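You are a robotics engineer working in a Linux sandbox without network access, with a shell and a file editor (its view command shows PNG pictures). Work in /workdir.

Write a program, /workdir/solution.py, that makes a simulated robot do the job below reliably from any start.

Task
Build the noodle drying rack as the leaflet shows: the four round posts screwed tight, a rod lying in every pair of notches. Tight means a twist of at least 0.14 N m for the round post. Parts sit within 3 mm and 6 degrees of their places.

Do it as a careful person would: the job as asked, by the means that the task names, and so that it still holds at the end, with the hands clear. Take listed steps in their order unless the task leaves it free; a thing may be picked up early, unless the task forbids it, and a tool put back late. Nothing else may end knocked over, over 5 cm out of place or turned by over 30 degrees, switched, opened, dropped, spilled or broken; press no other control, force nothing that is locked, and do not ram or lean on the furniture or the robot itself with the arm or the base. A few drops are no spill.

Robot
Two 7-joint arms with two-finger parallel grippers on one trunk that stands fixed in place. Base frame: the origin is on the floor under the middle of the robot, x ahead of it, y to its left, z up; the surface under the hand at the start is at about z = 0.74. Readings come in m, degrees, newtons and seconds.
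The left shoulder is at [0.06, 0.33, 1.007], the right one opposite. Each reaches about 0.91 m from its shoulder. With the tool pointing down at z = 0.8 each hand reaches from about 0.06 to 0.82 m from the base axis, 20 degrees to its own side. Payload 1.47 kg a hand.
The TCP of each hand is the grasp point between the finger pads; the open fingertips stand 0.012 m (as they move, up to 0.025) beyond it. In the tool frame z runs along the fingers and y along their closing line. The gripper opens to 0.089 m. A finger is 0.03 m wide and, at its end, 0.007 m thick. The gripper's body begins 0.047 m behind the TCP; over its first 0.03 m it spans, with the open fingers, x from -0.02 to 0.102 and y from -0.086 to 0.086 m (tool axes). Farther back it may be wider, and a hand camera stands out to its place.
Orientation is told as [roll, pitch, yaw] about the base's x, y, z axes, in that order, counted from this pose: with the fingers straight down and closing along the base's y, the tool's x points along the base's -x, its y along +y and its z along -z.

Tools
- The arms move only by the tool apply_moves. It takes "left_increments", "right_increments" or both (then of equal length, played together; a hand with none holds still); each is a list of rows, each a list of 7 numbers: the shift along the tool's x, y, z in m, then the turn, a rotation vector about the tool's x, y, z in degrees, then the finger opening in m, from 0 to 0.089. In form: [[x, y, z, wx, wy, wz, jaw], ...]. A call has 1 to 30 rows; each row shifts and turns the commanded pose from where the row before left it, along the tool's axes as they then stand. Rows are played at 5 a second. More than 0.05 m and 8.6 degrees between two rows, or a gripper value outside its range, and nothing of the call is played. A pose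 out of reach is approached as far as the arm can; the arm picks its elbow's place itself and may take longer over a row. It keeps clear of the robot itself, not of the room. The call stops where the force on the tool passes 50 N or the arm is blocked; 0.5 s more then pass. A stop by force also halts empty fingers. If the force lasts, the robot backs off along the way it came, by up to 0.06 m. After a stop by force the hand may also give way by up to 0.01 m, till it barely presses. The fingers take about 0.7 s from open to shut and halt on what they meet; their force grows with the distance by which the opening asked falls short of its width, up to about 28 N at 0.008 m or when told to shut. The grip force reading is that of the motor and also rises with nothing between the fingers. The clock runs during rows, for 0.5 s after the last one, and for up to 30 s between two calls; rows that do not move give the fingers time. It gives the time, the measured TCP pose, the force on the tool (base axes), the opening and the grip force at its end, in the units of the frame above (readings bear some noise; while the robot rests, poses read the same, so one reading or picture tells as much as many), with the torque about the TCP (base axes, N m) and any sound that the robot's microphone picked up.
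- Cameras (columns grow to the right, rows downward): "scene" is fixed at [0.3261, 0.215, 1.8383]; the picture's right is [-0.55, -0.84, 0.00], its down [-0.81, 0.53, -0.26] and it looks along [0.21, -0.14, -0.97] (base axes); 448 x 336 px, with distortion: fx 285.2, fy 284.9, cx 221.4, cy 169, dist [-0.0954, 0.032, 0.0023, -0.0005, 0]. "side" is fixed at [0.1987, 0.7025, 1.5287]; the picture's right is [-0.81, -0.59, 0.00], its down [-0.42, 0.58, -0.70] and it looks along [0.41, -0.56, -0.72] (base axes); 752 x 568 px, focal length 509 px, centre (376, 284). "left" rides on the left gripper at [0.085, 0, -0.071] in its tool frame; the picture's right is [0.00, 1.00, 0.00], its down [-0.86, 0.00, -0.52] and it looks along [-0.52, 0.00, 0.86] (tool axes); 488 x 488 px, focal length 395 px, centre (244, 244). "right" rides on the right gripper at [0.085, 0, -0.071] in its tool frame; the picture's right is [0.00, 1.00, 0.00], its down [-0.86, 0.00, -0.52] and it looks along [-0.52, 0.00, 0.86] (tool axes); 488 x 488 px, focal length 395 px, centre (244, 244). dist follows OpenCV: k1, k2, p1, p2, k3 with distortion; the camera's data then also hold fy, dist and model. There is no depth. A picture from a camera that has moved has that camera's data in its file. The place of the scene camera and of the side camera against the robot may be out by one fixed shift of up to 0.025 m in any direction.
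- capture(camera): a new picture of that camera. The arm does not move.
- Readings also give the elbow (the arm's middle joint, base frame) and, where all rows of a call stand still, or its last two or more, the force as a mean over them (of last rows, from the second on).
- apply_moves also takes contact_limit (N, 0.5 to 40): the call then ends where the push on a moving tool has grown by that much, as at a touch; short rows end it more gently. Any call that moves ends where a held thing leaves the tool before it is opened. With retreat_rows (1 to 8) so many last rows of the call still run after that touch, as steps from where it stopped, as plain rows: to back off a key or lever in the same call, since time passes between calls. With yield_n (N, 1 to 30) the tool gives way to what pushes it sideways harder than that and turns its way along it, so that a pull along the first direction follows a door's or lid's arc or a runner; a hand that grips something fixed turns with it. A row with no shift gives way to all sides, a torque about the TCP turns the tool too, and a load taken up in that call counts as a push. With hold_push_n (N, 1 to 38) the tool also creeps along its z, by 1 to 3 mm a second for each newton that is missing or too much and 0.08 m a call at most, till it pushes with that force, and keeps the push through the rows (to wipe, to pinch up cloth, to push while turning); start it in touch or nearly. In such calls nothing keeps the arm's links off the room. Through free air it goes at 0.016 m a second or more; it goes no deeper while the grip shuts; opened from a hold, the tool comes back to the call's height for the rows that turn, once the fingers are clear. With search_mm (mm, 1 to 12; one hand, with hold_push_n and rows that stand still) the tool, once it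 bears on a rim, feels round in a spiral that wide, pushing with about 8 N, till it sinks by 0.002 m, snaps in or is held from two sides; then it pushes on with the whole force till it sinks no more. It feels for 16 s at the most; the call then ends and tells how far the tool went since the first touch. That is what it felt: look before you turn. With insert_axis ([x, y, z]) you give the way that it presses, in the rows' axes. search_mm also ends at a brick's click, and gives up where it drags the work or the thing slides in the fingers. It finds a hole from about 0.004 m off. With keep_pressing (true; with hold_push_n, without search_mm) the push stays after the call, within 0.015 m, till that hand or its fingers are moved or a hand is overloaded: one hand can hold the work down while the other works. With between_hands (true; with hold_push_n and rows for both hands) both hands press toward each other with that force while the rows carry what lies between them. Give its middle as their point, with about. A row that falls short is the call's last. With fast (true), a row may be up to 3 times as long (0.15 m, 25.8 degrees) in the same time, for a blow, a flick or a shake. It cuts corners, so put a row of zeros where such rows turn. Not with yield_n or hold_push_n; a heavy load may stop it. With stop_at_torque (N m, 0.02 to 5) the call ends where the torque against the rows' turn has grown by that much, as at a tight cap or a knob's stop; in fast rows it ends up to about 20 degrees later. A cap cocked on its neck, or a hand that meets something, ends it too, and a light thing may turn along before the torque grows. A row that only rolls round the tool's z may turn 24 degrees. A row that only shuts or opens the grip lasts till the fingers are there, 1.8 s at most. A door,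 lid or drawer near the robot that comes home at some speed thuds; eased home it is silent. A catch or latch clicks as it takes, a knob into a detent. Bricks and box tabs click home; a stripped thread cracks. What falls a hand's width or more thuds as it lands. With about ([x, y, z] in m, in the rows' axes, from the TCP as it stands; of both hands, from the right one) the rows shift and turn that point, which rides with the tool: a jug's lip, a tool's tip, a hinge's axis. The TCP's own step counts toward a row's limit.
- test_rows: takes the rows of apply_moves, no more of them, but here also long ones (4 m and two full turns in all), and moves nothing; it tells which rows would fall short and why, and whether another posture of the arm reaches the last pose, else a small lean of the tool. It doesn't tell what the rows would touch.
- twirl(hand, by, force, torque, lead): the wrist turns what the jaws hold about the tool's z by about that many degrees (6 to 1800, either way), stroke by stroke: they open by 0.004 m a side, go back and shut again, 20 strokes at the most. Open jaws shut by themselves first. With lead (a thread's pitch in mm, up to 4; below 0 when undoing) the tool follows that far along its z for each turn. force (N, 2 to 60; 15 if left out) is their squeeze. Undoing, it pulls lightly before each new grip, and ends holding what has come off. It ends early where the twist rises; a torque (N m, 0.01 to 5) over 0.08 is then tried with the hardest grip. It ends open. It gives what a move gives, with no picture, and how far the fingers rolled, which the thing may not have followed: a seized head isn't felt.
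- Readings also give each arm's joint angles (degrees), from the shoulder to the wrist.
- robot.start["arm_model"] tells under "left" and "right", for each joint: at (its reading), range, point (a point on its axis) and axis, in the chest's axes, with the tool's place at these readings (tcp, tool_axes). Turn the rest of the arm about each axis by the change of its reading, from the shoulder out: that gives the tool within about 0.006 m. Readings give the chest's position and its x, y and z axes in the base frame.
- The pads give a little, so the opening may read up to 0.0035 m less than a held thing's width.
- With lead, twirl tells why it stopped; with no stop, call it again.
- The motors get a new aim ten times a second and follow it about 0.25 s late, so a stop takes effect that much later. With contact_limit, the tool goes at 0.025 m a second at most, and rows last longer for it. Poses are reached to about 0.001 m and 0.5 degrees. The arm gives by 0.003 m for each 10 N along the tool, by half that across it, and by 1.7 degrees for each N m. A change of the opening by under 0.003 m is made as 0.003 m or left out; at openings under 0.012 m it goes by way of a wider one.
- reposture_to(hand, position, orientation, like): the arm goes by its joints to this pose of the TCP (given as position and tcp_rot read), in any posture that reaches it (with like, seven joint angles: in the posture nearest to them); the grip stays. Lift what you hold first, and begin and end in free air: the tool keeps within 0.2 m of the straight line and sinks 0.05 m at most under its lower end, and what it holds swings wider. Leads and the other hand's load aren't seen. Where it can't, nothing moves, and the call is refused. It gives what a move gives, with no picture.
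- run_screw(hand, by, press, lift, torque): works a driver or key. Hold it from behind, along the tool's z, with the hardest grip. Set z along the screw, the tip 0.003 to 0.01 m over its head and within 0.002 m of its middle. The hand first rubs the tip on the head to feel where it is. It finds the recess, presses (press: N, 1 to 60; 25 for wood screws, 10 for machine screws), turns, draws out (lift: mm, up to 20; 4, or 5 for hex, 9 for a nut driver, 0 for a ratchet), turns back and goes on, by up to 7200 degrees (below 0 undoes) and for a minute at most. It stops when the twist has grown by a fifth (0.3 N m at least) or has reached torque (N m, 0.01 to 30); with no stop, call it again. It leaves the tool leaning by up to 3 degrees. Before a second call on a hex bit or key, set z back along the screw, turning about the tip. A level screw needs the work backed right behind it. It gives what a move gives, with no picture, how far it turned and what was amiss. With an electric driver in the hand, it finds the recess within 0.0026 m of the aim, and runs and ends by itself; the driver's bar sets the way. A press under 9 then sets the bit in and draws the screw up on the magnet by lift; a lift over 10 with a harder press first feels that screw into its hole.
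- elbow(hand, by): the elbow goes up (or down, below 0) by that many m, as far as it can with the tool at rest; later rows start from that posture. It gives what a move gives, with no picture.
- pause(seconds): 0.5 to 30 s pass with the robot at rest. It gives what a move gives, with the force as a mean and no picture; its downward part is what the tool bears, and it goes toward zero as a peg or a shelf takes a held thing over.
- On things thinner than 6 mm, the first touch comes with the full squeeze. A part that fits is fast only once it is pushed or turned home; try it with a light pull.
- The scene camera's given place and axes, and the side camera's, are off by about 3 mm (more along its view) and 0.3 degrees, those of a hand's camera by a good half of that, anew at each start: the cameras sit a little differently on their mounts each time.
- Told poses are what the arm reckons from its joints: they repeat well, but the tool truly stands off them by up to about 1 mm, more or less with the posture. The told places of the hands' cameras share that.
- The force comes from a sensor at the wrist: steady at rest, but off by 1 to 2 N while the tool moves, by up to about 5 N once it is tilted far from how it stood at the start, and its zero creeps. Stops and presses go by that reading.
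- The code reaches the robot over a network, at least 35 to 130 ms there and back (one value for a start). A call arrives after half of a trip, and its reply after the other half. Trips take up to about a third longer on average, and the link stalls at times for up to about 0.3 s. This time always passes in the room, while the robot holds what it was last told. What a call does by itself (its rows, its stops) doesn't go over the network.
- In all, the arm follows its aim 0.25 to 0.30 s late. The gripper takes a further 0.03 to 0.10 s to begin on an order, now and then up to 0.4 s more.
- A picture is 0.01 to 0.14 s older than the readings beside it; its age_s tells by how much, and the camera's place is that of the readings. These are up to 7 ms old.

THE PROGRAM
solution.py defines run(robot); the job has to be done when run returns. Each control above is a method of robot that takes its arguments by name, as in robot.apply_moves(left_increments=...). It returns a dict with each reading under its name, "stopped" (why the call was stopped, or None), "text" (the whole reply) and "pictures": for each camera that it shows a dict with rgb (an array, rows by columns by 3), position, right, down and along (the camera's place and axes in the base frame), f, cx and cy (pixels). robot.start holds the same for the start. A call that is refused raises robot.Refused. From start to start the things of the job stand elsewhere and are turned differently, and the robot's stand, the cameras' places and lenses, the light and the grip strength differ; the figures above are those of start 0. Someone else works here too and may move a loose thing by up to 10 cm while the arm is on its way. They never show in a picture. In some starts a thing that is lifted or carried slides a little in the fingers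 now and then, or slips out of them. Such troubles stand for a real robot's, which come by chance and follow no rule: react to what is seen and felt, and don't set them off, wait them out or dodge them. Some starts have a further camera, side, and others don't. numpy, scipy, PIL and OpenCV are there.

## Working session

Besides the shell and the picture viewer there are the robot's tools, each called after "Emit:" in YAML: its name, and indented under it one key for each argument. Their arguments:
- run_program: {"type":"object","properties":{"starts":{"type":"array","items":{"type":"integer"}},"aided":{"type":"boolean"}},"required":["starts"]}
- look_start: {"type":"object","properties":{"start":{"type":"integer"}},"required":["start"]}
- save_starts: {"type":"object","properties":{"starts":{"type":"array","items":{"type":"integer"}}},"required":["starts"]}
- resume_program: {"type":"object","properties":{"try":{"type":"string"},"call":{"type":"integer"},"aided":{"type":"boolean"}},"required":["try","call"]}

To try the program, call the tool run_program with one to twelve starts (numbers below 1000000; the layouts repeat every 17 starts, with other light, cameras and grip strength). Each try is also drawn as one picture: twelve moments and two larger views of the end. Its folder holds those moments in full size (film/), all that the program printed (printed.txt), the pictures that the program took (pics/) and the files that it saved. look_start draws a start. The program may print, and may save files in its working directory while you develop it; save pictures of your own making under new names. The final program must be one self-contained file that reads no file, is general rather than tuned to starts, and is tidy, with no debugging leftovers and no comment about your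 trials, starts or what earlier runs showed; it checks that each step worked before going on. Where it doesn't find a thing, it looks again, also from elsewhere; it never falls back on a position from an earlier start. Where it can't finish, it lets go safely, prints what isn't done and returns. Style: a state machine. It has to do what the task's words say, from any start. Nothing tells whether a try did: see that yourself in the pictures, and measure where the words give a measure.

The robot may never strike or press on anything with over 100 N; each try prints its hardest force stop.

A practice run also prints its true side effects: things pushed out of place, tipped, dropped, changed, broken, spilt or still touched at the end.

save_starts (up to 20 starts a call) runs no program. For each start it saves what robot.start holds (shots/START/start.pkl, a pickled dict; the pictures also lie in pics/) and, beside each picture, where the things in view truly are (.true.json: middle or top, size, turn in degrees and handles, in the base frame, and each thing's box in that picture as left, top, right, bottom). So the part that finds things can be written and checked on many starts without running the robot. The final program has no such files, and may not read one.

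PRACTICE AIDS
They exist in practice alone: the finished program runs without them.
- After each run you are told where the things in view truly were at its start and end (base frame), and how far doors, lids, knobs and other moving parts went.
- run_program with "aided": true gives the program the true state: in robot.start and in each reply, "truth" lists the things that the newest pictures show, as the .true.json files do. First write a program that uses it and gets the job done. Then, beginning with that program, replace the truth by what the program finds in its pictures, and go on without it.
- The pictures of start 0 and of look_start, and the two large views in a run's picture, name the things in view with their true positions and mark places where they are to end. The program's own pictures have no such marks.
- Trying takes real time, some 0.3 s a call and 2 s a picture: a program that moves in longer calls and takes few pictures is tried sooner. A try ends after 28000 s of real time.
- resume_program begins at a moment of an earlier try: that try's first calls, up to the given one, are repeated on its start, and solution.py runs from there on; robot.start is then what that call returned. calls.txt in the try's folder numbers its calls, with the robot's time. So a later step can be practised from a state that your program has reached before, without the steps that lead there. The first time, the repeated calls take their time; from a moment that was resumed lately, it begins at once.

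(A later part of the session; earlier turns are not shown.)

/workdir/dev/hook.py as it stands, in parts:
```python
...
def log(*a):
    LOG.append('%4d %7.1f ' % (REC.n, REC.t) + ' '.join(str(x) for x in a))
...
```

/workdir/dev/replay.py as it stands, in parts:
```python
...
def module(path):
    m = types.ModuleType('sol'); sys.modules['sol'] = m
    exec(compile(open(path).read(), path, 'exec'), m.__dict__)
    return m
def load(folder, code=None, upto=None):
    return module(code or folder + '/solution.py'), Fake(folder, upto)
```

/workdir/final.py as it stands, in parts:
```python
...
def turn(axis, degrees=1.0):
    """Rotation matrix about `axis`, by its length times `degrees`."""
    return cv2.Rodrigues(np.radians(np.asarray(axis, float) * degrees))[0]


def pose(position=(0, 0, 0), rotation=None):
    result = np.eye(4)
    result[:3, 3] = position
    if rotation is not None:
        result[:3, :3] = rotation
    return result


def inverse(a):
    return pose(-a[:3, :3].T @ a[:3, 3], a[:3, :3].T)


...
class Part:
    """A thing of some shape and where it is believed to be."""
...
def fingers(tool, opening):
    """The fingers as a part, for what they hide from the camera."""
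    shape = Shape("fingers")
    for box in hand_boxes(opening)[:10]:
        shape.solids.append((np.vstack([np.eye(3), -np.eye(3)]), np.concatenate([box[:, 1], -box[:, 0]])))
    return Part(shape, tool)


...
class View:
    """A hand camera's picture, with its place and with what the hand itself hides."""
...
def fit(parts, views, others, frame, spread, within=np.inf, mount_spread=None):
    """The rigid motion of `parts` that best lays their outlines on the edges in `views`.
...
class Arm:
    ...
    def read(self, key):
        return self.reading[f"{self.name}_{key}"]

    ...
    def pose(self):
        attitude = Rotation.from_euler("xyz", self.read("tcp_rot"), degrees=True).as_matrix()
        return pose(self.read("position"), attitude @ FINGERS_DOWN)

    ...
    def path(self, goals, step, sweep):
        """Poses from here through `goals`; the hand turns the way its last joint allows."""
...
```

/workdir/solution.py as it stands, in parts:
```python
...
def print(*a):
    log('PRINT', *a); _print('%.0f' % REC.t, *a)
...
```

View /workdir/v/j1.png

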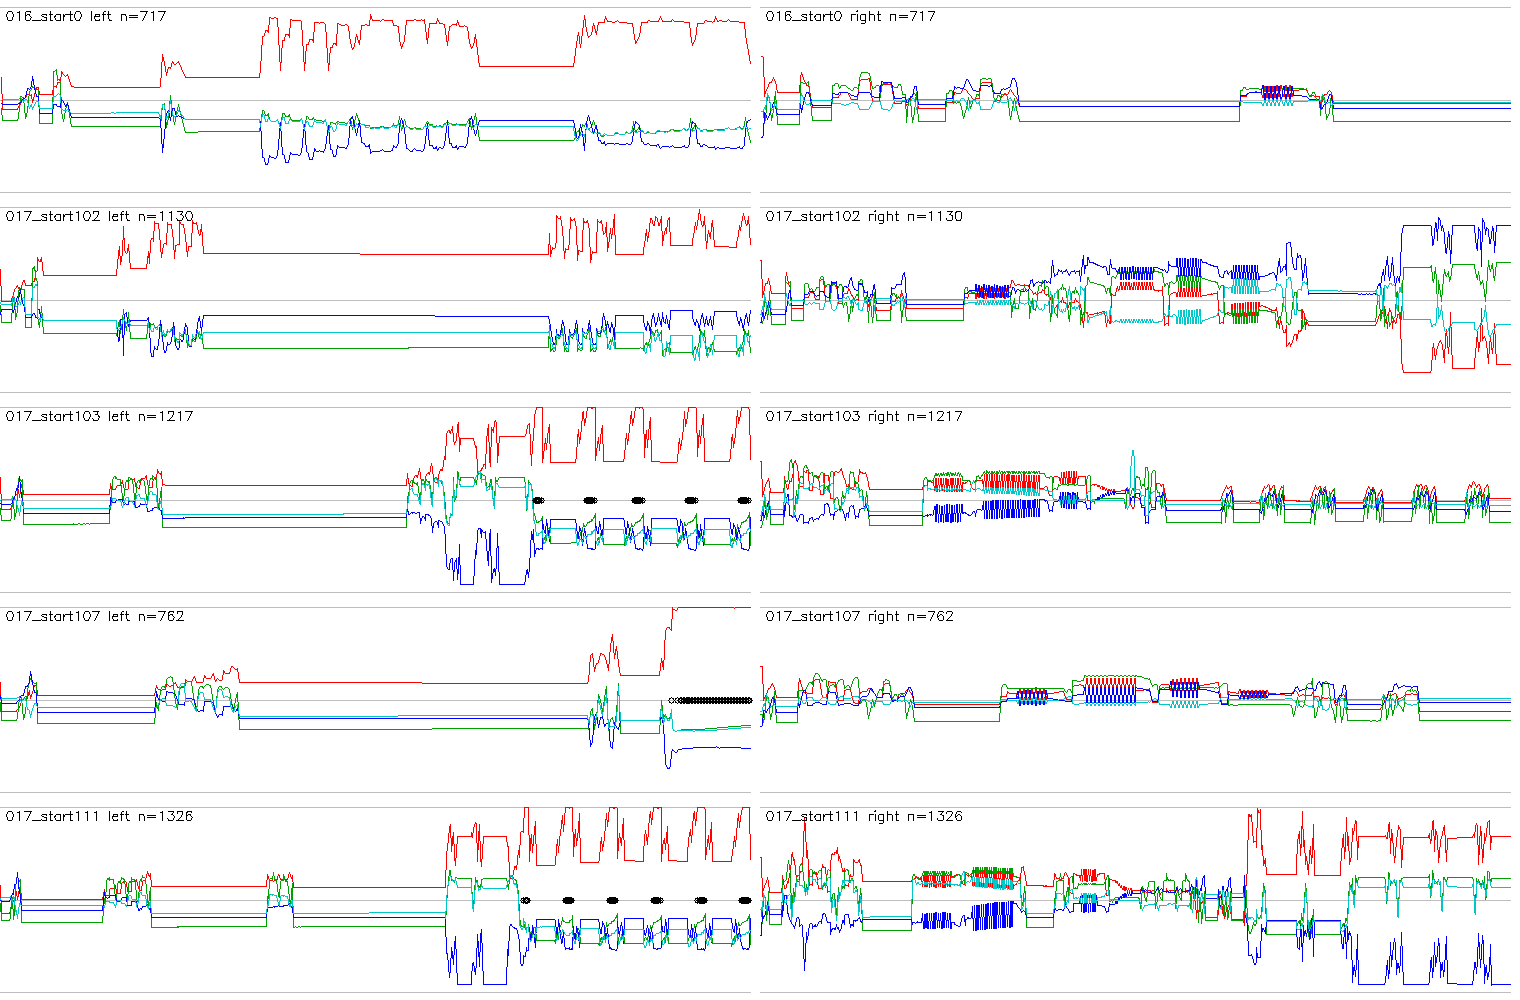

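```bash
cd /workdir; dev/lg 017_start111 895 936 170 | grep -v "d \[-\?0\.[01]\? \+-\?0\.[01]\? \+-\?0\.[01]\?\]" ;  dev/lg 017_start111 960 968 170 | grep -v "d \[-\?0\.[01]\? \+-\?0\.[01]\? \+-\?0\.[01]\?\]" | head -50
```

```text
 895 1765.6 r 14 p [0.3605 -0.4716 1.1109] [-5.5 14.0 159.1] F [-0.7 0.1 -0.5] T [-0.03 -0.08 -0.04] w 0.0887 
 896 1765.6 APPROACH left step 7 rod at [0.0 0.051 0.228]
 896 1765.6 plan left [0.6555 0.3273 0.7632] cost 4.4 lean [8. 0.0043] [ 7.6565 -1.4666] grip [0. 0. 0.014] detour False
 897 1769.4 l 15 p [0.5543 -0.0062 1.2109] [0.2 27.8 163.7] F [0.9 0.3 0.2] T [-0.02 0.12 -0.03] w 0.0887 
 898 1769.4 fit base 17 views 1 score 0.55 2885 at [ 0.6243 -0.0178 0.753 ] d [ 0.2 0. -0.1] [0. 0. 0.1]
 899 1773.0 l 12 p [0.596 0.328 0.991] [-0.1 28.0 179.6] F [0.1 0.5 0.3] T [-0.04 0.05 -0.04] w 0.0887 
 900 1773.0 fit rod 1 views 1 score 0.55 234 at [0.6555 0.3273 0.7632] d [ 0.9 -0.3 -0.5] [0. 0.1 0. ]
 901 1775.7 l 5 p [0.6552 0.3264 0.8468] [0.0 8.0 179.9] F [-0.1 0.1 -0.1] T [0.0 0.0 -0.01] w 0.0207 
 902 1775.7 fit rod 1 views 1 score 0.81 157 at [0.6564 0.327 0.7627] d [-0.1 -0.3 -0.1] [-0. 0.1 -0. ]
 902 1775.7 GRASP left step 7 rod at [0.0 0.051 0.228]
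 903 1780.4 l 19 p [0.655 0.326 0.7764] [0.0 8.0 180.0] F [0.4 -0.1 0.0] T [0.04 0.09 0.0] w 0.0207 cl4.0 
 905 1782.4 l 1 p [0.6546 0.3262 0.7766] [0.0 8.0 179.9] F [1.1 -0.2 1.8] T [0.02 0.09 -0.01] w 0.0116 
 906 1783.6 l 3 p [0.6545 0.3268 0.8113] [0.0 8.1 179.9] F [0.1 -0.1 -0.3] T [0.03 0.02 0.0] w 0.0116 
 906 1783.6 CARRY left step 7 rod at [0.0 0.051 0.228]
 907 1788.1 l 18 p [0.6699 0.0666 1.0519] [0.1 8.1 169.1] F [0.7 -0.1 0.1] T [0.04 0.13 -0.01] w 0.0116 
 908 1788.1 fit base 17 views 1 score 0.63 745 at [0.634 0.0326 0.994 ] d [-0.4 0. 0.2] [ 0. 0. -0.]
 908 1788.1 fit rod 1 views 1 score 0.57 38 at [0.6718 0.0662 1.038 ] d [ 0. 0.1 -0.2] [ 0.1 0.4 -0.1]
 908 1788.1 fit rod 1 views 1 score 0.59 38 at [0.6718 0.0662 1.038 ] d [0. 0.1 0.3] [ 0.3 1.4 -0.1]
 908 1788.1 SEAT left step 7 rod at [0.0 0.051 0.228]
 909 1792.8 l 19 p [0.6323 0.0317 1.0237] [0.0 8.1 169.1] F [0.2 -0.1 -0.2] T [0.03 0.05 0.0] w 0.0116 cl8.0 
 910 1796.0 l 11 p [0.6325 0.0323 1.0087] [-0.1 8.5 169.5] F [0.2 0.1 -0.2] T [0.0 0.05 0.0] w 0.0116 cl8.0 TOUCH 11
 911 1797.5 l 3 p [0.6326 0.0323 1.0087] [-0.1 8.5 169.5] F [0.3 0.0 0.0] T [0.03 0.07 0.0] w 0.0213 
 912 1798.9 l 4 p [0.6279 0.0335 1.0386] [-0.1 8.6 169.6] F [0.2 0.0 -0.1] T [0.02 0.03 0.0] w 0.0213 
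 913 1800.4 l 4 p [0.6281 0.0327 1.0829] [-0.2 8.5 169.5] F [0.7 -0.3 -0.4] T [0.07 0.12 0.0] w 0.0213 
 913 1800.4 CHECK left step 7 rod at [0.0 0.051 0.228]
 914 1800.4 fit rod 1 views 1 score 0.62 152 at [0.634 0.0326 0.994 ] d [-0.2 -0.2 0.1] [0. 0.2 0.3]
 914 1800.4 CHOOSE left step 7 rod at [0.0 0.051 0.228]
 915 1800.4 APPROACH left step 7 rod at [0.0 -0.051 0.228]
 915 1800.4 plan left [0.6552 0.3593 0.7634] cost 5.1 lean [8. 0.0165] [ 4.9731 -16.1188] grip [0. 0. 0.014] detour False
 916 1802.6 l 5 p [0.5545 -0.0055 1.2115] [0.1 28.0 163.6] F [0.0 -0.3 0.0] T [0.06 0.0 0.01] w 0.0887 
 917 1802.6 fit base 18 views 1 score 0.54 2982 at [ 0.6245 -0.0178 0.753 ] d [0.3 0.3 0.4] [0. 0. 0.]
 918 1806.3 l 13 p [0.5939 0.3574 0.99] [-0.1 27.8 -179.0] F [0.5 -0.3 0.1] T [0.04 0.07 0.01] w 0.0887 
 919 1806.3 fit rod 1 views 1 score 0.61 231 at [0.6552 0.3593 0.7634] d [ 0.6 0. -0.4] [ 0. 0.1 -0. ]
 920 1808.2 l 5 p [0.6545 0.3594 0.8469] [0.4 7.9 -179.9] F [0.2 -0.4 -0.2] T [0.06 0.04 0.0] w 0.0203 
 921 1808.2 fit rod 1 views 1 score 0.79 157 at [0.6558 0.3593 0.7629] d [ 0.6 -0.1 -0.2] [-0. 0.1 -0.1]
 921 1808.2 GRASP left step 7 rod at [0.0 -0.051 0.228]
 922 1812.9 l 19 p [0.6536 0.3594 0.7767] [0.0 7.9 -179.8] F [0.5 -0.3 -0.2] T [0.06 0.09 0.01] w 0.0203 cl4.0 
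 923 1812.9 fit rod 1 views 1 score 0.82 76 at [0.6558 0.3592 0.7628] d [ 0. -0.1 -0.2] [-0. 0. -0.]
 924 1814.2 l 1 p [0.6537 0.3594 0.777] [0.0 7.9 -179.8] F [0.4 -0.2 0.1] T [0.06 0.08 0.01] w 0.0116 
 925 1815.4 l 3 p [0.6533 0.3593 0.8122] [0.0 7.9 -179.8] F [0.4 -0.2 -0.2] T [0.06 0.09 0.0] w 0.0116 
 925 1815.4 CARRY left step 7 rod at [0.0 -0.051 0.228]
 926 1820.0 l 19 p [0.6539 0.2629 1.0664] [3.5 7.3 178.4] F [0.6 0.1 -0.1] T [0.03 0.09 -0.01] w 0.0116 
 927 1823.4 l 18 p [0.6497 -0.0097 1.0673] [14.4 7.5 171.6] F [0.5 0.6 0.0] T [-0.05 0.06 -0.04] w 0.0 stopped in row 15 (left hand): the held thing left the tool; the co
 927 1823.4 PRINT stopped while trying to bring it over its place and look at both: stopped in row 15 (left hand): the held thing left the tool; the commanded pose is now
 927 1823.4 RECOVER left step 7 rod at [0.0 -0.051 0.228]
 928 1824.4 l 2 p [0.6496 -0.0098 1.0672] [14.4 7.5 171.6] F [0.3 -0.1 0.0] T [0.03 0.05 -0.02] w 0.0 
 928 1824.4 PRINT a rod slipped out of the fingers
 929 1825.5 l 1 p [0.6496 -0.0098 1.0672] [14.4 7.5 171.6] F [0.4 0.1 0.0] T [0.0 0.06 -0.02] w 0.0148 
 930 1826.5 l 6 p [0.6506 -0.0079 1.0788] [14.5 7.7 172.0] F [-0.2 -0.3 0.0] T [0.06 -0.03 0.01] w 0.0148 
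 931 1828.2 l 5 p [0.6295 0.0036 1.1282] [14.5 7.7 171.9] F [0.2 -0.5 -0.2] T [0.08 0.02 0.0] w 0.0148 
 931 1828.2 PRINT stopped while trying to get clear after a move was stopped: the arm fell short
 931 1828.2 RECOVER left step 7 rod at [0.0 -0.051 0.228]
 932 1829.2 l 2 p [0.6295 0.0035 1.1279] [14.5 7.7 171.9] F [0.1 -0.4 0.0] T [0.07 0.02 -0.01] w 0.0148 
 933 1830.2 l 1 p [0.6295 0.0035 1.1279] [14.5 7.7 171.9] F [0.2 -0.4 0.2] T [0.08 0.03 -0.01] w 0.03 
 934 1831.1 l 6 p [0.6263 0.0055 1.1367] [14.5 7.7 171.9] F [0.2 -0.2 -0.1] T [0.06 0.02 -0.02] w 0.03 
 935 1833.0 l 6 p [0.5882 0.0277 1.1979] [14.5 7.7 171.9] F [0.2 -0.2 -0.2] T [0.03 0.03 -0.02] w 0.03 
 935 1833.0 SURVEY left step 7 rod at [0.0 -0.051 0.228]
 936 1836.4 l 14 p [0.4907 0.4919 1.0851] [0.3 27.9 -170.5] F [0.2 -0.4 0.1] T [0.07 0.03 0.02] w 0.0887 
 960 1864.8 fit base 18 views 12 score 0.30 6363 at [ 0.6248 -0.0174 0.753 ] d [-1. -0.2 -0.1] [0. 0. 0.2]
 960 1864.8 fit base 1 views 12 score 0.41 1932 at [ 0.624 -0.018 0.766] d [0.2 0.3 0. ] [0. 0. 0.1]
 960 1864.8 fit base 1 views 12 score 0.25 1020 at [0.656 0.506 0.766] d [3.2 0.1 0. ] [0. 0. 0.6]
 960 1864.8 fit base 1 views 12 score 0.37 1927 at [ 0.634 -0.02 0.766] d [-3.2 1.1 0. ] [0. 0. 0.2]
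 960 1864.8 fit base 1 views 12 score 0.29 993 at [0.66 0.528 0.766] d [-0.8 -0.6 0. ] [0. 0. 0.1]
 960 1864.8 fit base 1 views 12 score 0.29 1009 at [0.648 0.528 0.766] d [ 2.2 -0.6 0. ] [0. 0. 0.1]
 960 1864.8 fit base 1 views 12 score 0.21 1152 at [0.602 0.506 0.766] d [-1.7 -0.5 0. ] [0. 0. 0.6]
 961 1871.6 r 8 p [0.4902 -0.0909 1.2124] [0.0 27.8 -165.8] F [-0.3 0.7 -0.6] T [-0.08 -0.04 -0.07] w 0.0887 
 963 1874.2 r 4 p [0.4917 0.0302 1.2112] [-0.1 28.1 -160.8] F [-0.5 0.1 -0.2] T [-0.02 -0.05 -0.04] w 0.0887 
 965 1876.6 r 4 p [0.6166 0.035 1.2133] [-0.2 28.2 -163.9] F [-0.4 0.1 -0.4] T [-0.02 -0.07 -0.05] w 0.0887 
 967 1879.0 r 4 p [0.6166 -0.089 1.2113] [-0.1 28.1 -168.7] F [-0.6 0.6 -0.3] T [-0.09 -0.06 -0.08] w 0.0887 
 968 1879.0 fit base 18 views 4 score 0.31 9375 at [ 0.6242 -0.0177 0.753 ] d [-0. -0.8 -0.3] [0. 0. 0.2]
 968 1879.0 fit rod 1 views 4 score 0.21 660 at [0.6335 0.0327 0.994 ] d [-2.5 -0.8 -0.5] [-0. -0.1 0.9]
 968 1879.0 fit rod 1 views 4 score 0.21 649 at [0.631 0.0319 0.9935] d [ 7.3 -1.3 0.1] [0. 0. 0.]
 968 1879.0 fit rod 1 views 4 score 0.37 653 at [0.631 0.0319 0.9935] d [-2.6 -7.3 0.1] [-0.3 -1.5 2.6]
 968 1879.0 PRINT step 7 rod at [0.0 0.051 0.228]: out of place
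 968 1879.0 fit rail 1 views 4 score 0.62 952 at [ 0.7472 -0.0401 0.9832] d [-0.1 -0.1 0.5] [0. 0. 0.4]
 968 1879.0 fit rail 1 views 4 score 0.24 1393 at [0.5011 0.0053 0.9832] d [-0.4 -3.1 -0.6] [0.1 0.2 1.7]
 968 1879.0 fit rail 1 views 4 score 0.25 1399 at [0.5007 0.0022 0.9825] d [ 1. 2.2 -0.2] [0. 0. 0.]
 968 1879.0 fit rail 1 views 4 score 0.37 1333 at [0.5017 0.0044 0.9823] d [ 1. -0.5 0.9] [-1. 3.9 2.7]
 968 1879.0 fit rod 1 views 4 score 0.28 475 at [0.6351 0.0321 0.8837] d [ 1.2 -1.4 0. ] [-0. -0.2 -0.5]
 968 1879.0 fit rod 1 views 4 score 0.28 529 at [0.6363 0.0308 0.8838] d [-13.1 2.5 -0.1] [ 0. 0. -0.]
 968 1879.0 fit rod 1 views 4 score 0.45 445 at [0.6232 0.0333 0.8837] d [ 4.4 -5.5 3.5] [0.3 1.7 2.3]
 968 1879.0 fit rod 1 views 4 score 0.45 432 at [0.6276 0.0279 0.8872] d [ 0.3 -0.1 0.4] [0. 0.2 0. ]
 968 1879.0 PRINT step 4 rod at [0.0 0.051 0.117]: out of place
 968 1879.0 fit rod 1 views 4 score 0.30 608 at [ 0.6279 -0.0017 0.8825] d [-0.2 0.1 -0.9] [ 0.1 0.3 -0.7]
 968 1879.0 fit rod 1 views 4 score 0.30 609 at [ 0.6277 -0.0016 0.8815] d [-0.2 0. -0.1] [-0. 0. 0.]
 968 1879.0 fit rod 1 views 4 score 0.52 645 at [ 0.6277 -0.0016 0.8815] d [-2.1 -4.8 5.5] [0.3 1.5 2.5]
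 968 1879.0 fit rod 1 views 4 score 0.52 638 at [ 0.6256 -0.0063 0.887 ] d [-0.4 -0. 0.2] [0. 0.2 0. ]
 968 1879.0 PRINT step 4 rod at [0.0 0.017 0.117]: out of place
 968 1879.0 fit rod 1 views 4 score 0.55 686 at [ 0.6213 -0.0347 0.8836] d [-2. -4.7 2.2] [0.1 0.6 1.7]
 968 1879.0 fit rod 1 views 4 score 0.56 679 at [ 0.6193 -0.0394 0.886 ] d [ 0.2 -0.1 0.6] [0.1 0.4 0. ]
 968 1879.0 fit rod 1 views 4 score 0.56 681 at [ 0.6195 -0.0394 0.8866] d [-0. 0. 0.2] [0. 0.1 0. ]
 968 1879.0 PRINT step 4 rod at [0.0 -0.017 0.117]: out of place
 968 1879.0 fit rod 1 views 4 score 0.28 697 at [ 0.6158 -0.0683 0.8831] d [ 0.5 -0.6 1. ] [ 0.1 0.3 -1. ]
 968 1879.0 fit rod 1 views 4 score 0.29 713 at [ 0.6163 -0.0689 0.8842] d [-0.8 0.1 0.1] [0. 0. 0.]
 968 1879.0 fit rod 1 views 4 score 0.58 634 at [ 0.6156 -0.0688 0.8843] d [ 0.5 -4.8 2.9] [-0. -0.2 2.8]
 968 1879.0 fit rod 1 views 4 score 0.55 620 at [ 0.616 -0.0736 0.8873] d [0.2 0.1 0.6] [ 0.1 0.4 -0. ]
 968 1879.0 PRINT step 4 rod at [0.0 -0.051 0.117]: out of place
 968 1879.0 fit rail 1 views 4 score 0.58 1104 at [ 0.7473 -0.0401 0.8725] d [-0.3 -1.7 -0.3] [-0. -0.1 0.3]
 968 1879.0 fit rail 1 views 4 score 0.58 1097 at [ 0.7469 -0.0417 0.8722] d [ 0. -0. -0.1] [0. 0. 0.]
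 968 1879.0 fit rail 1 views 4 score 0.58 1102 at [ 0.7469 -0.0418 0.8722] d [-0.1 0. 0.2] [-0. -0.2 0. ]
 968 1879.0 fit rail 1 views 4 score 0.58 1098 at [ 0.7469 -0.0418 0.8722] d [ 0. -0. -0.] [-0. -0. 0.]
 968 1879.0 fit rail 1 views 4 score 0.28 488 at [0.5013 0.0051 0.8723] d [-1.5 2.3 -1.2] [0.2 0. 0.9]
 968 1879.0 fit rail 1 views 4 score 0.32 657 at [0.4998 0.0074 0.8711] d [ -2.2 -13. -0.2] [0. 0. 0.]
 968 1879.0 fit rail 1 views 4 score 0.34 626 at [ 0.4976 -0.0056 0.8709] d [0.8 0.6 2.1] [0.5 2. 2.8]
 968 1879.0 fit rail 1 views 4 score 0.43 649 at [ 0.4984 -0.0049 0.873 ] d [-0.7 1.2 2.9] [1.1 0.3 1.1]
 968 1879.0 PRINT step 3 rail at [-0.125 0.0 0.095]: not seen there
 968 1879.0 fit rod 1 views 16 score 0.58 1062 at [0.6559 0.3915 0.7629] d [-0.3 -0.1 -0. ] [ 0. -0.3 0. ]
 968 1879.0 fit rod 1 views 16 score 0.52 916 at [0.6552 0.4234 0.763 ] d [ 0. -0. 0.6] [ 0. -0.2 0. ]
```

View /workdir/runs/017_start111/film.png

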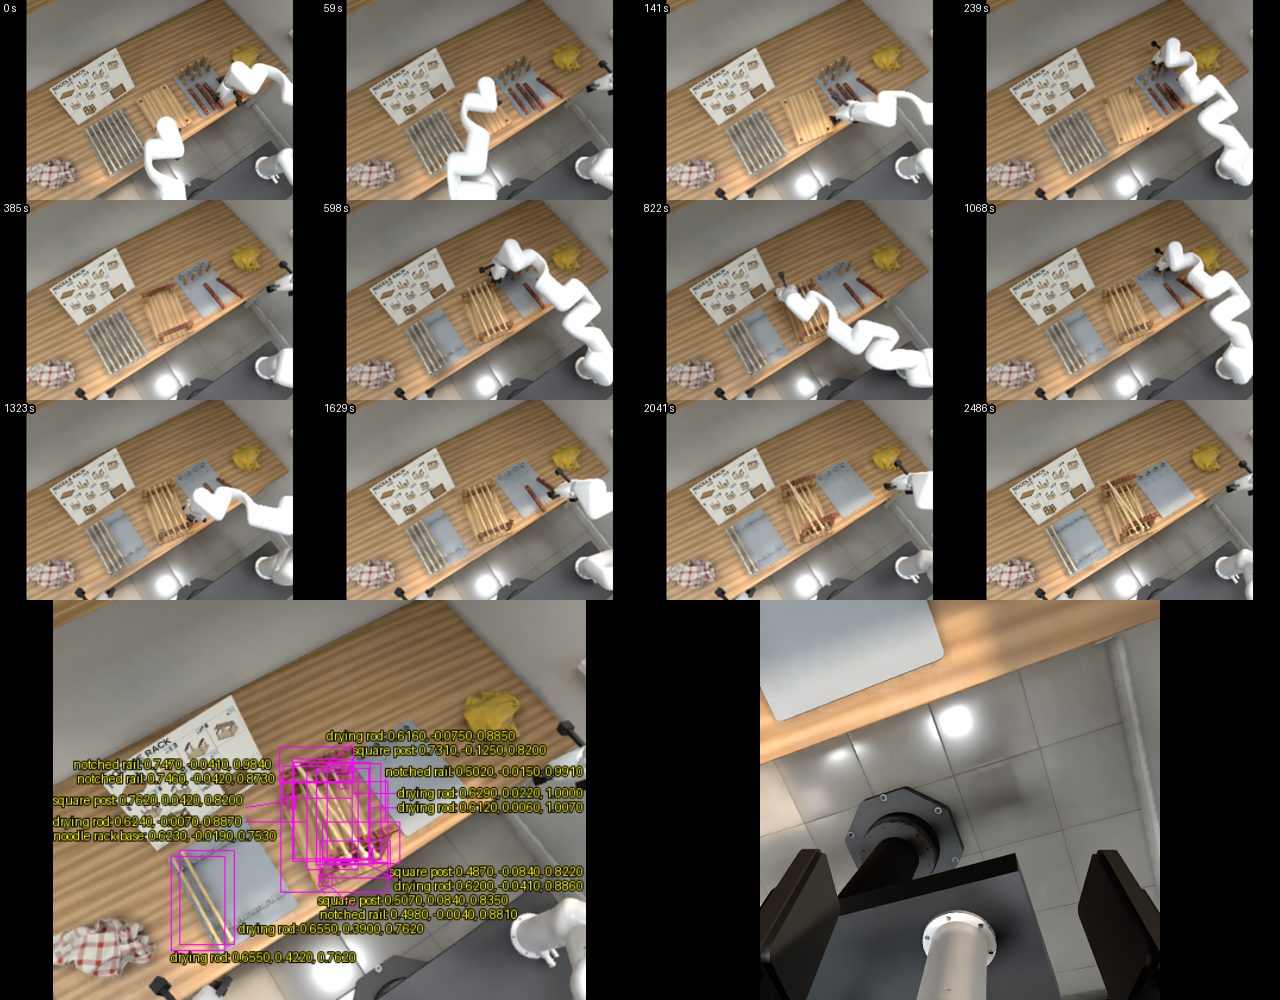

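```bash
cd /workdir; sed -n 924,930p runs/017_start111/calls.txt | cut -c1-200; python3 - <<'E'
import pickle
first,calls=pickle.load(open('runs/017_start111/calls.pkl','rb'))
print(list(first['pictures']))
rows=calls[926][1]['left_increments']
print(calls[926][2]['text'])
for i in (925,926): print(calls[i][2]['left_joint angles'])
open('solution.py','w').write('''
ROWS=%r
def run(robot):
    def show(tag,r):
        print(tag,r['time_s'],r['left_position'],r['left_tcp_rot'],r['left_width'],r['left_ft_force'],r['left_ft_torque'],r['left_joint angles'],r['stopped'])
    show('start',robot.start)
    robot.capture(camera='left')
    for k in range(0,18,3):
        r=robot.apply_moves(left_increments=ROWS[k:k+3]); show(k,r)
        robot.capture(camera='left'); robot.capture(camera='scene')
        if r['stopped']: break
''' % rows)
E
```

```text
924 1814.2 s apply_moves
925 1815.4 s apply_moves
926 1820.0 s apply_moves
927 1823.4 s apply_moves
928 1824.4 s apply_moves
929 1825.5 s apply_moves
930 1826.5 s apply_moves
['scene', 'right', 'left', 'side']
time_s: 1823.4
left_position: [0.6497, -0.0097, 1.0673]
left_tcp_rot: [14.4, 7.5, 171.6]
left_ft_force: [0.5, 0.6, 0.0]
left_ft_torque: [-0.05, 0.06, -0.04]
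left_width: 0.0
left_grip_force: 22.6
left_joint angles: [175.3, -51.9, -108.2, 52.8, -42.4, 85.6, 36.5]
left_elbow: [0.304, 0.3, 1.1748]
left hand out of reach, approached as far as the arm can: row 15 (row 15: joint 1 at its end (1 is at the shoulder); short by 0.012 m and 1.0 degrees)
right_position: [0.361, -0.471, 1.1112]
right_tcp_rot: [-5.4, 14.0, 159.2]
right_ft_force: [-0.5, 0.4, -0.5]
right_ft_torque: [-0.08, -0.06, -0.06]
right_width: 0.0887
right_grip_force: 0.2
right_joint angles: [48.1, -65.0, -38.8, 127.6, -40.7, 93.1, 36.1]
right_elbow: [-0.081, -0.537, 1.168]
left joints allow a turn about the tool's z of: [210.0, -130.0]
chest position: [-0.0001, -0.0, 1.0068]
chest axes: [[1.0, 0.0, 0.0], [0.0, 1.0, -0.0001], [0.0, 0.0001, 1.0]]
stopped in row 15 (left hand): the held thing left the tool; the commanded pose is now the measured one
[136.0, -36.7, -105.7, 77.9, -35.0, 82.5, 24.5]
[175.3, -51.9, -108.2, 52.8, -42.4, 85.6, 36.5]
```

Emit:
resume_program:
  try: "017_start111"
  call: 926
  aided: true

```text
start 111: the program ran to its end; ended at 1826 s after 13 calls; force stops 0; side effects: none; picture: runs/018_start111/film.png
truly, at the start (base frame, m): noodle rack base middle [0.658, -0.021, 0.753], turned -1.0 degrees; square post middle [0.793, -0.24, 0.817], turned -90.0 degrees; square post middle [0.793, -0.3, 0.817], turned -90.0 degrees; square post middle [0.793, -0.36, 0.817], turned -90.0 degrees; square post middle [0.793, -0.42, 0.817], turned -90.0 degrees; notched rail middle [0.598, -0.24, 0.76], turned -90.0 degrees; notched rail middle [0.598, -0.3, 0.76], turned -90.0 degrees; notched rail middle [0.575, -0.346, 0.76], turned -88.0 degrees; notched rail middle [0.565, -0.466, 0.76], turned -71.0 degrees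; drying rod middle [0.655, 0.422, 0.762], turned 0.0 degrees; drying rod middle [0.655, 0.39, 0.762], turned 0.0 degrees; drying rod middle [0.655, 0.358, 0.762], turned 0.0 degrees; drying rod middle [0.655, 0.326, 0.762], turned 0.0 degrees; drying rod middle [0.655, 0.294, 0.762], turned 0.0 degrees; drying rod middle [0.655, 0.262, 0.762], turned 0.0 degrees; drying rod middle [0.655, 0.23, 0.762], turned 0.0 degrees
truly, at the end (base frame, m): noodle rack base middle [0.623, -0.019, 0.753], turned -10.0 degrees; square post middle [0.761, 0.042, 0.821], turned -104.0 degrees; square post middle [0.731, -0.125, 0.821], turned -103.0 degrees; square post middle [0.506, 0.083, 0.835], turned -10.0 degrees; square post middle [0.486, -0.085, 0.821], turned -100.0 degrees; notched rail middle [0.746, -0.043, 0.873], turned -9.0 degrees; notched rail middle [0.497, -0.005, 0.881], turned -6.0 degrees; notched rail middle [0.748, -0.043, 0.984], turned -10.0 degrees; notched rail middle [0.5, -0.014, 0.991], turned -7.0 degrees; drying rod middle [0.655, 0.422, 0.762], turned 0.0 degrees; drying rod middle [0.655, 0.39, 0.762], turned 0.0 degrees; drying rod middle [0.675, 0.08, 0.831], turned -43.0 degrees; drying rod middle [0.629, 0.022, 1.0], turned -6.0 degrees; drying rod middle [0.623, -0.008, 0.887], turned -8.0 degrees; drying rod middle [0.619, -0.041, 0.886], turned -8.0 degrees; drying rod middle [0.615, -0.075, 0.885], turned -8.0 degrees
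start 1820.0 [0.6538, 0.2629, 1.0664] [3.5, 7.3, 178.4] 0.0116 [0.6, 0.1, -0.1] [0.03, 0.09, -0.01] [136.0, -36.7, -105.7, 77.9, -35.0, 82.5, 24.5] None
0 1821.3 [0.6523, 0.2037, 1.0656] [6.1, 7.1, 176.8] 0.0116 [0.4, -0.1, -0.8] [0.04, 0.05, 0.0] [142.3, -38.6, -105.7, 76.1, -34.8, 82.2, 27.7] None
3 1822.8 [0.6521, 0.1448, 1.066] [8.3, 7.2, 175.4] 0.0116 [0.3, 0.2, -0.4] [0.0, 0.05, -0.02] [150.5, -40.0, -108.2, 72.6, -34.2, 81.8, 30.3] None
6 1824.3 [0.651, 0.0888, 1.0662] [10.0, 7.1, 173.1] 0.0131 [0.6, 2.7, -0.4] [0.31, 0.04, -0.43] [159.4, -43.3, -109.6, 67.0, -35.7, 82.9, 32.1] None
9 1825.9 [0.6515, 0.0303, 1.0655] [12.9, 7.2, 172.6] 0.0 [0.6, 0.3, 0.2] [0.0, 0.07, -0.01] [168.8, -47.1, -111.2, 59.8, -37.1, 83.3, 34.7] stopped in row 3 (left hand): the held thing left the tool; the commanded pose is now the measured one
```

```bash
cd /workdir; ls runs/018_start111/pics; cat mont.py | head -20; python3 - <<'E'
import cv2,glob,numpy as np
fs=sorted(glob.glob('runs/018_start111/pics/*left.png'))
ims=[cv2.imread(f) for f in fs]; print(fs)
while len(ims)%3: ims.append(ims[0]*0)
cv2.imwrite('v/m.png',np.vstack([np.hstack(ims[i:i+3]) for i in range(0,len(ims),3)]))
E
```

```text
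1000_left.json
1000_left.png
1001_scene.json
1001_scene.png
989_left.json
989_left.png
991_left.json
991_left.png
992_scene.json
992_scene.png
994_left.json
994_left.png
995_scene.json
995_scene.png
997_left.json
997_left.png
998_scene.json
998_scene.png
import sys,pickle,cv2,numpy as np
out,cols,scale=sys.argv[1],int(sys.argv[2]),float(sys.argv[3])
ims=[]
for f in sys.argv[4:]:
    im=pickle.load(open(f,'rb'))['rgb'][:,:,::-1] if f.endswith('pkl') else cv2.imread(f)
    im=cv2.resize(np.ascontiguousarray(im),None,fx=scale,fy=scale,interpolation=cv2.INTER_CUBIC if scale>1 else cv2.INTER_AREA)
    if ims: im=cv2.resize(im,ims[0].shape[1::-1])
    cv2.putText(im,f.split('/')[-1][:-4],(3,14),0,0.5,(0,255,255),1); ims.append(im)
while len(ims)%cols: ims.append(ims[0]*0)
cv2.imwrite(out,np.vstack([np.hstack(ims[i:i+cols]) for i in range(0,len(ims),cols)]))
['runs/018_start111/pics/1000_left.png', 'runs/018_start111/pics/989_left.png', 'runs/018_start111/pics/991_left.png', 'runs/018_start111/pics/994_left.png', 'runs/018_start111/pics/997_left.png']
```

View /workdir/v/m.png

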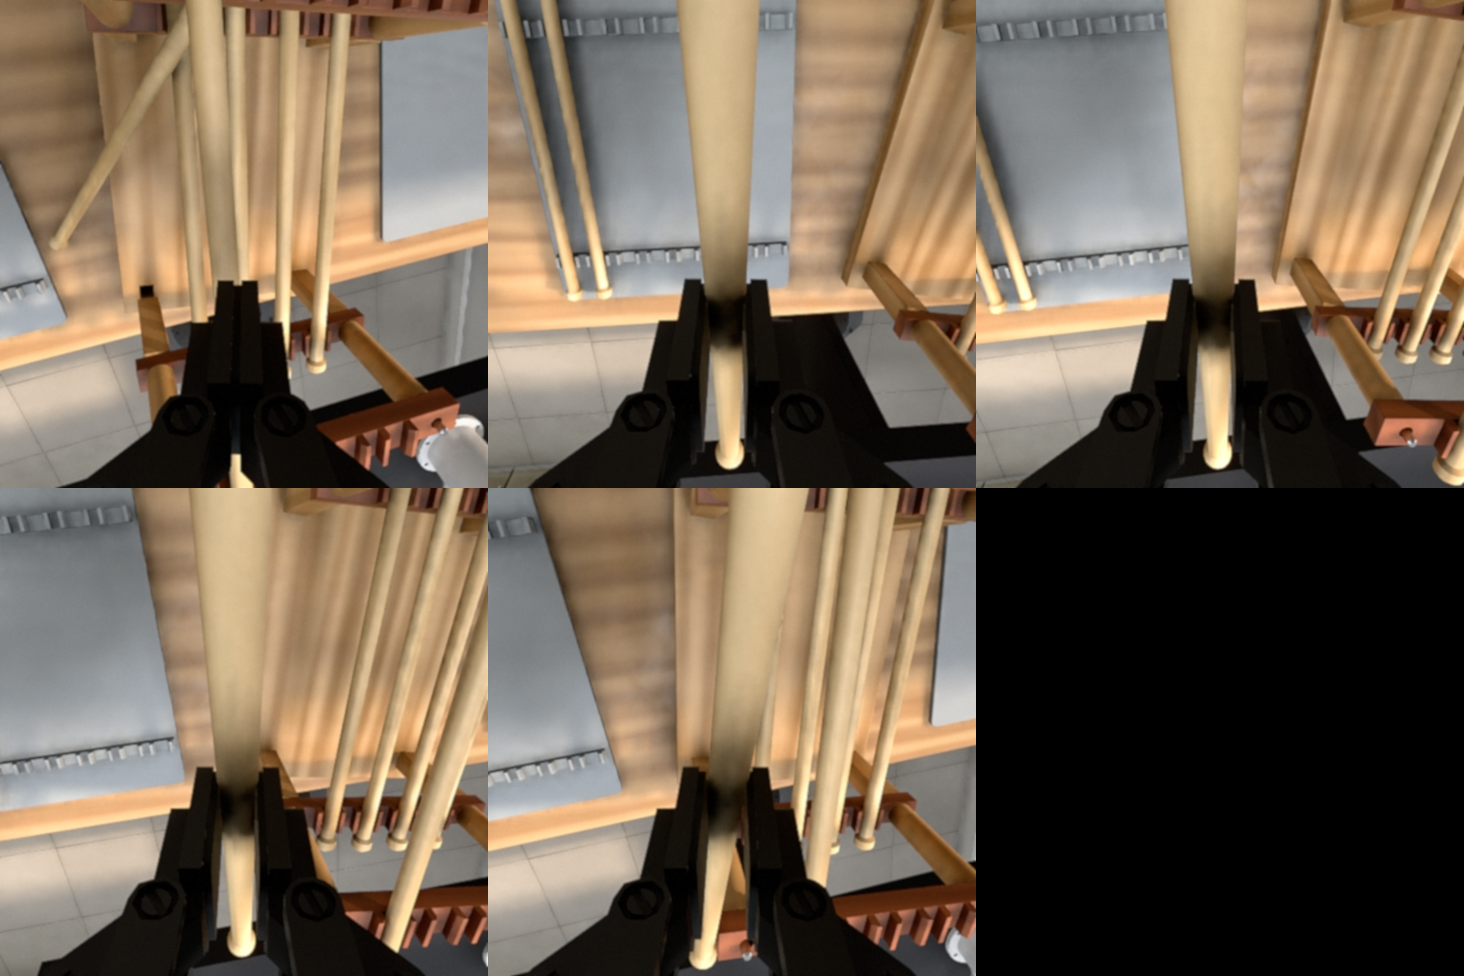

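```bash
cd /workdir; python3 - <<'E'
import sys; sys.path.insert(0,'dev')
from replay import *
import json
m=module('final.py'); 
first,calls=pickle.load(open('runs/017_start111/calls.pkl','rb'))
j=json.load(open('runs/018_start111/pics/989_left.json')); print(j)
pic=dict(j); pic['rgb']=cv2.imread('runs/018_start111/pics/989_left.png')[:,:,::-1]
from scipy.spatial.transform import Rotation
r=calls[925][2]
tool=m.pose(r['left_position'],Rotation.from_euler('xyz',r['left_tcp_rot'],degrees=True).as_matrix()@m.FINGERS_DOWN)
v=m.View(pic,[m.fingers(tool,0.0116)],np.eye(4),np.ones(3))
res=[]
for ang in range(-50,51,4):
  for dz in (0.008,0.014,0.02):
    p=m.Part(m.ROD, tool@m.pose((0,0,dz),m.turn(m.Y,90+ang)))
    f=m.fit([p],[v],[],tool@m.pose((0,0,0.014)),[0.006,0.0007,0.003,0.5,2.0,0.5])
    q=m.inverse(tool)@f.motion@p.pose
    res.append((round(f.score,2),f.seen,ang,q[:3,3].round(4),np.degrees(np.arcsin(q[2,2])).round(1)))
for x in sorted(res,key=lambda x:-x[0])[:8]: print(x)
print(calls[925][1]['left_increments'])
print(calls[923][2]['left_grip_force'],calls[924][2]['left_grip_force'],calls[925][2]['left_grip_force'])
E
```

```text
{'position': [0.7302, 0.2655, 1.1479], 'right': [-0.0352, -0.9975, 0.0611], 'down': [-0.9129, 0.057, 0.4042], 'along': [-0.4067, -0.0416, -0.9127], 'f': 395.4, 'cx': 244.0, 'cy': 244.0, 'age_s': 0.042}
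(np.float64(0.55), 97, 18, array([ 0.0035, -0.0021,  0.0229]), np.float64(-17.8))
(np.float64(0.48), 98, 14, array([ 0.0051, -0.0015,  0.0179]), np.float64(-14.7))
(np.float64(0.46), 105, 14, array([ 0.0003, -0.0015,  0.0199]), np.float64(-14.9))
(np.float64(0.46), 100, 18, array([ 0.0021, -0.0008,  0.0139]), np.float64(-17.9))
(np.float64(0.44), 100, 22, array([-0.    , -0.    ,  0.0077]), np.float64(-20.6))
(np.float64(0.44), 102, 22, array([-0.0063,  0.    ,  0.01  ]), np.float64(-21.0))
(np.float64(0.43), 62, 2, array([ 0.0017, -0.0023,  0.0196]), np.float64(-3.4))
(np.float64(0.43), 97, 22, array([ 0.0004, -0.0013,  0.0192]), np.float64(-21.8))
[[0.0027, 0.0, -0.0194, -0.0, -0.0, -0.0, 0.0], [0.0027, 0.0, -0.0194, -0.0, -0.0, -0.0, 0.0], [0.0026, 0.0, -0.0194, -0.0, -0.0, -0.0, 0.0], [0.0027, 0.0, -0.0194, -0.0, -0.0, -0.0, 0.0], [0.0027, 0.0, -0.0194, -0.0, -0.0, -0.0, 0.0], [0.0027, 0.0, -0.0194, -0.0, -0.0, -0.0, 0.0], [0.0027, 0.0, -0.0194, -0.0, -0.0, -0.0, 0.0], [0.0027, 0.0, -0.0194, -0.0, -0.0, -0.0, 0.0], [0.0026, 0.0, -0.0194, -0.0, -0.0, -0.0, 0.0], [0.0027, 0.0, -0.0193, -0.0, -0.0, -0.0, 0.0], [0.0027, 0.0, -0.0194, -0.0, -0.0, -0.0, 0.0], [0.0027, 0.0, -0.0194, -0.0, -0.0, -0.0, 0.0], [0.0027, 0.0, -0.0194, -0.0, -0.0, -0.0, 0.0], [-0.0, 0.0, -0.0, -0.0, -0.0, -0.0, 0.0], [-0.0002, 0.0195, -0.0001, -0.8, -0.1, 0.4, 0.0], [-0.0001, 0.0194, 0.0003, -0.8, -0.2, 0.5, 0.0], [0.0001, 0.0194, 0.0005, -0.8, -0.1, 0.4, 0.0], [0.0003, 0.0194, 0.0008, -0.8, -0.1, 0.4, 0.0], [0.0004, 0.0194, 0.0011, -0.8, -0.1, 0.4, 0.0]]
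27.7 9.7 28.1
```

```bash
cd /workdir; cat > dev/slips.py <<'E'
import pickle, numpy as np, glob, sys, os
for f in sorted(glob.glob('runs/*/calls.pkl')):
    if len(sys.argv)>1 and not any(a in f for a in sys.argv[1:]): continue
    try: first,calls=pickle.load(open(f,'rb'))
    except Exception as e: continue
    held={}; n_hold=0; t_hold=0; ev=[]
    for i,(n,k,r) in enumerate(calls):
        if isinstance(r,str) or 'time_s' not in r: continue
        if n=='apply_moves':
            h='left' if 'left_increments' in k else 'right'
            j=k[h+'_increments'][-1][6]
            if j==0.0 and h not in held and r[h+'_width']>0.008: held[h]=(r['time_s'],np.array(r[h+'_position']),r[h+'_grip_force'],r[h+'_width'])
            elif j>0 and h in held:
                n_hold+=1; t_hold+=r['time_s']-held[h][0]; del held[h]
            elif h in held:
                t0,p0,g0,w0=held[h]
                if r[h+'_grip_force']<g0-4 and r[h+'_width']>0.005 or 'left the tool' in (r['stopped'] or ''):
                    ev.append(f"   call {i+1} t={r['time_s']} +{r['time_s']-t0:.1f}s moved {np.round(np.array(r[h+'_position'])-p0,3)} grip {g0}->{r[h+'_grip_force']} w {w0}->{r[h+'_width']} {(r['stopped'] or '')[:60]}")
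    print(f.split('/')[1],'holds',n_hold,'%.0fs'%t_hold); print('\n'.join(ev)) if ev else None
E
python3 dev/slips.py; for s in runs/01[5-7]*; do python3 - $s <<'E'
import sys,re
L=open(sys.argv[1]+'/log.txt').read().split('\n')
for i,l in enumerate(L):
    if ' SEAT ' in l and 'fit' in L[i-1]:
        m=re.search(r'fit (.*?) 1 views 1 score (\S+) (\d+) at \[.*?\] d \[(.*?)\] \[(.*?)\]',L[i-1])
        if not m: continue
        d=[float(x) for x in m[4].split()]; r=[float(x) for x in m[5].split()]
        if max(map(abs,d))>2.5 or max(map(abs,r))>2.5 or float(m[2])<0.45: print(sys.argv[1][5:],l[:5],m[1],m[2],d,r, '| prev', re.search(r'score (\S+)',L[i-2])[1])
E
done
```

```text
016_start0 holds 21 574s
   call 136 t=273.4 +4.0s moved [-0.052  0.053  0.154] grip 27.6->22.7 w 0.022->0.0 stopped in row 11 (right hand): the held thing left the tool
   call 532 t=944.5 +3.5s moved [0.    0.    0.183] grip 27.7->22.1 w 0.0217->0.0 stopped in row 9 (right hand): the held thing left the tool;
017_start102 holds 28 490s
017_start103 holds 26 428s
   call 732 t=1507.3 +6.8s moved [-0.001 -0.115  0.276] grip 27.9->22.7 w 0.0116->0.0 stopped in row 5 (left hand): the held thing left the tool; 
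017_start107 holds 20 341s
017_start111 holds 29 466s
   call 817 t=1614.4 +3.0s moved [-0.001  0.     0.121] grip 27.9->22.7 w 0.022->0.0 stopped in row 5 (right hand): the held thing left the tool;
   call 925 t=1815.4 +1.2s moved [-0.    -0.     0.035] grip 27.7->9.7 w 0.0116->0.0116 
   call 927 t=1823.4 +9.2s moved [-0.004 -0.369  0.29 ] grip 27.7->22.6 w 0.0116->0.0 stopped in row 15 (left hand): the held thing left the tool;
016_start0  117  square post 0.68 [-0.4, -0.6, -12.4] [0.9, -0.3, -0.0] | prev 0.51
016_start0  279  rod 0.81 [-0.7, -0.2, -3.0] [-0.8, -0.1, 0.2] | prev 0.77
016_start0  355  rod 0.85 [-0.6, 0.1, 3.2] [1.0, 0.1, -0.3] | prev 0.79
016_start0  644  rod 0.92 [0.1, -0.0, 3.5] [0.1, 0.0, 0.1] | prev 0.81
016_start0  685  rod 0.79 [-0.1, 0.2, 3.5] [-2.2, -0.2, -0.1] | prev 0.71
017_start102   75  square post 0.83 [-0.2, 0.0, -3.0] [-0.1, -0.1, -0.0] | prev 0.81
017_start102  426  rod 0.82 [0.5, -0.2, -0.8] [-6.5, -0.6, -0.3] | prev 0.47
017_start102  430  rod 0.61 [-0.4, -0.6, -6.1] [-4.1, -0.4, 0.4] | prev 0.53
017_start102  840  rod 0.60 [0.5, 0.0, 0.2] [3.4, 0.3, -0.2] | prev 0.55
017_start103  538  round post 0.73 [-3.3, -0.8, -3.6] [0.5, -1.9, 0.0] | prev 0.71
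017_start103  692  rod 0.66 [0.0, 2.6, 6.7] [-0.5, -2.6, 0.8] | prev 0.65
017_start111  127  square post 0.76 [-2.7, 0.3, -3.8] [0.2, -0.9, 0.1] | prev 0.60
017_start111  619  round post 0.63 [-3.3, -1.6, -4.1] [1.1, -1.4, -0.0] | prev 0.63
017_start111  693  rod 0.87 [-0.2, -0.6, -4.8] [0.1, 0.8, -0.1] | prev 0.58
017_start111  720  rod 0.65 [-0.6, 0.3, 11.1] [-0.5, -2.9, -0.1] | prev 0.50
017_start111  727  rod 0.81 [-0.1, 0.7, -8.2] [0.2, 1.4, -0.0] | prev 0.62
017_start111  880  rail 0.66 [-0.3, 0.0, -4.0] [-0.1, 0.0, 0.4] | prev 0.66Traceback (most recent call last):
  File "<stdin>", line 2, in <module>
FileNotFoundError: [Errno 2] No such file or directory: 'runs/015_start1/log.txt'
Traceback (most recent call last):
  File "<stdin>", line 2, in <module>
FileNotFoundError: [Errno 2] No such file or directory: 'runs/015_start10/log.txt'
Traceback (most recent call last):
  File "<stdin>", line 2, in <module>
FileNotFoundError: [Errno 2] No such file or directory: 'runs/015_start14/log.txt'
Traceback (most recent call last):
  File "<stdin>", line 2, in <module>
FileNotFoundError: [Errno 2] No such file or directory: 'runs/015_start15/log.txt'
Traceback (most recent call last):
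  File "<stdin>", line 2, in <module>
FileNotFoundError: [Errno 2] No such file or directory: 'runs/015_start16/log.txt'
Traceback (most recent call last):
  File "<stdin>", line 2, in <module>
FileNotFoundError: [Errno 2] No such file or directory: 'runs/015_start2/log.txt'
Traceback (most recent call last):
  File "<stdin>", line 2, in <module>
FileNotFoundError: [Errno 2] No such file or directory: 'runs/015_start4/log.txt'
Traceback (most recent call last):
  File "<stdin>", line 2, in <module>
FileNotFoundError: [Errno 2] No such file or directory: 'runs/015_start5/log.txt'
Traceback (most recent call last):
  File "<stdin>", line 2, in <module>
FileNotFoundError: [Errno 2] No such file or directory: 'runs/015_start7/log.txt'
Traceback (most recent call last):
  File "<stdin>", line 2, in <module>
FileNotFoundError: [Errno 2] No such file or directory: 'runs/015_start9/log.txt'
```

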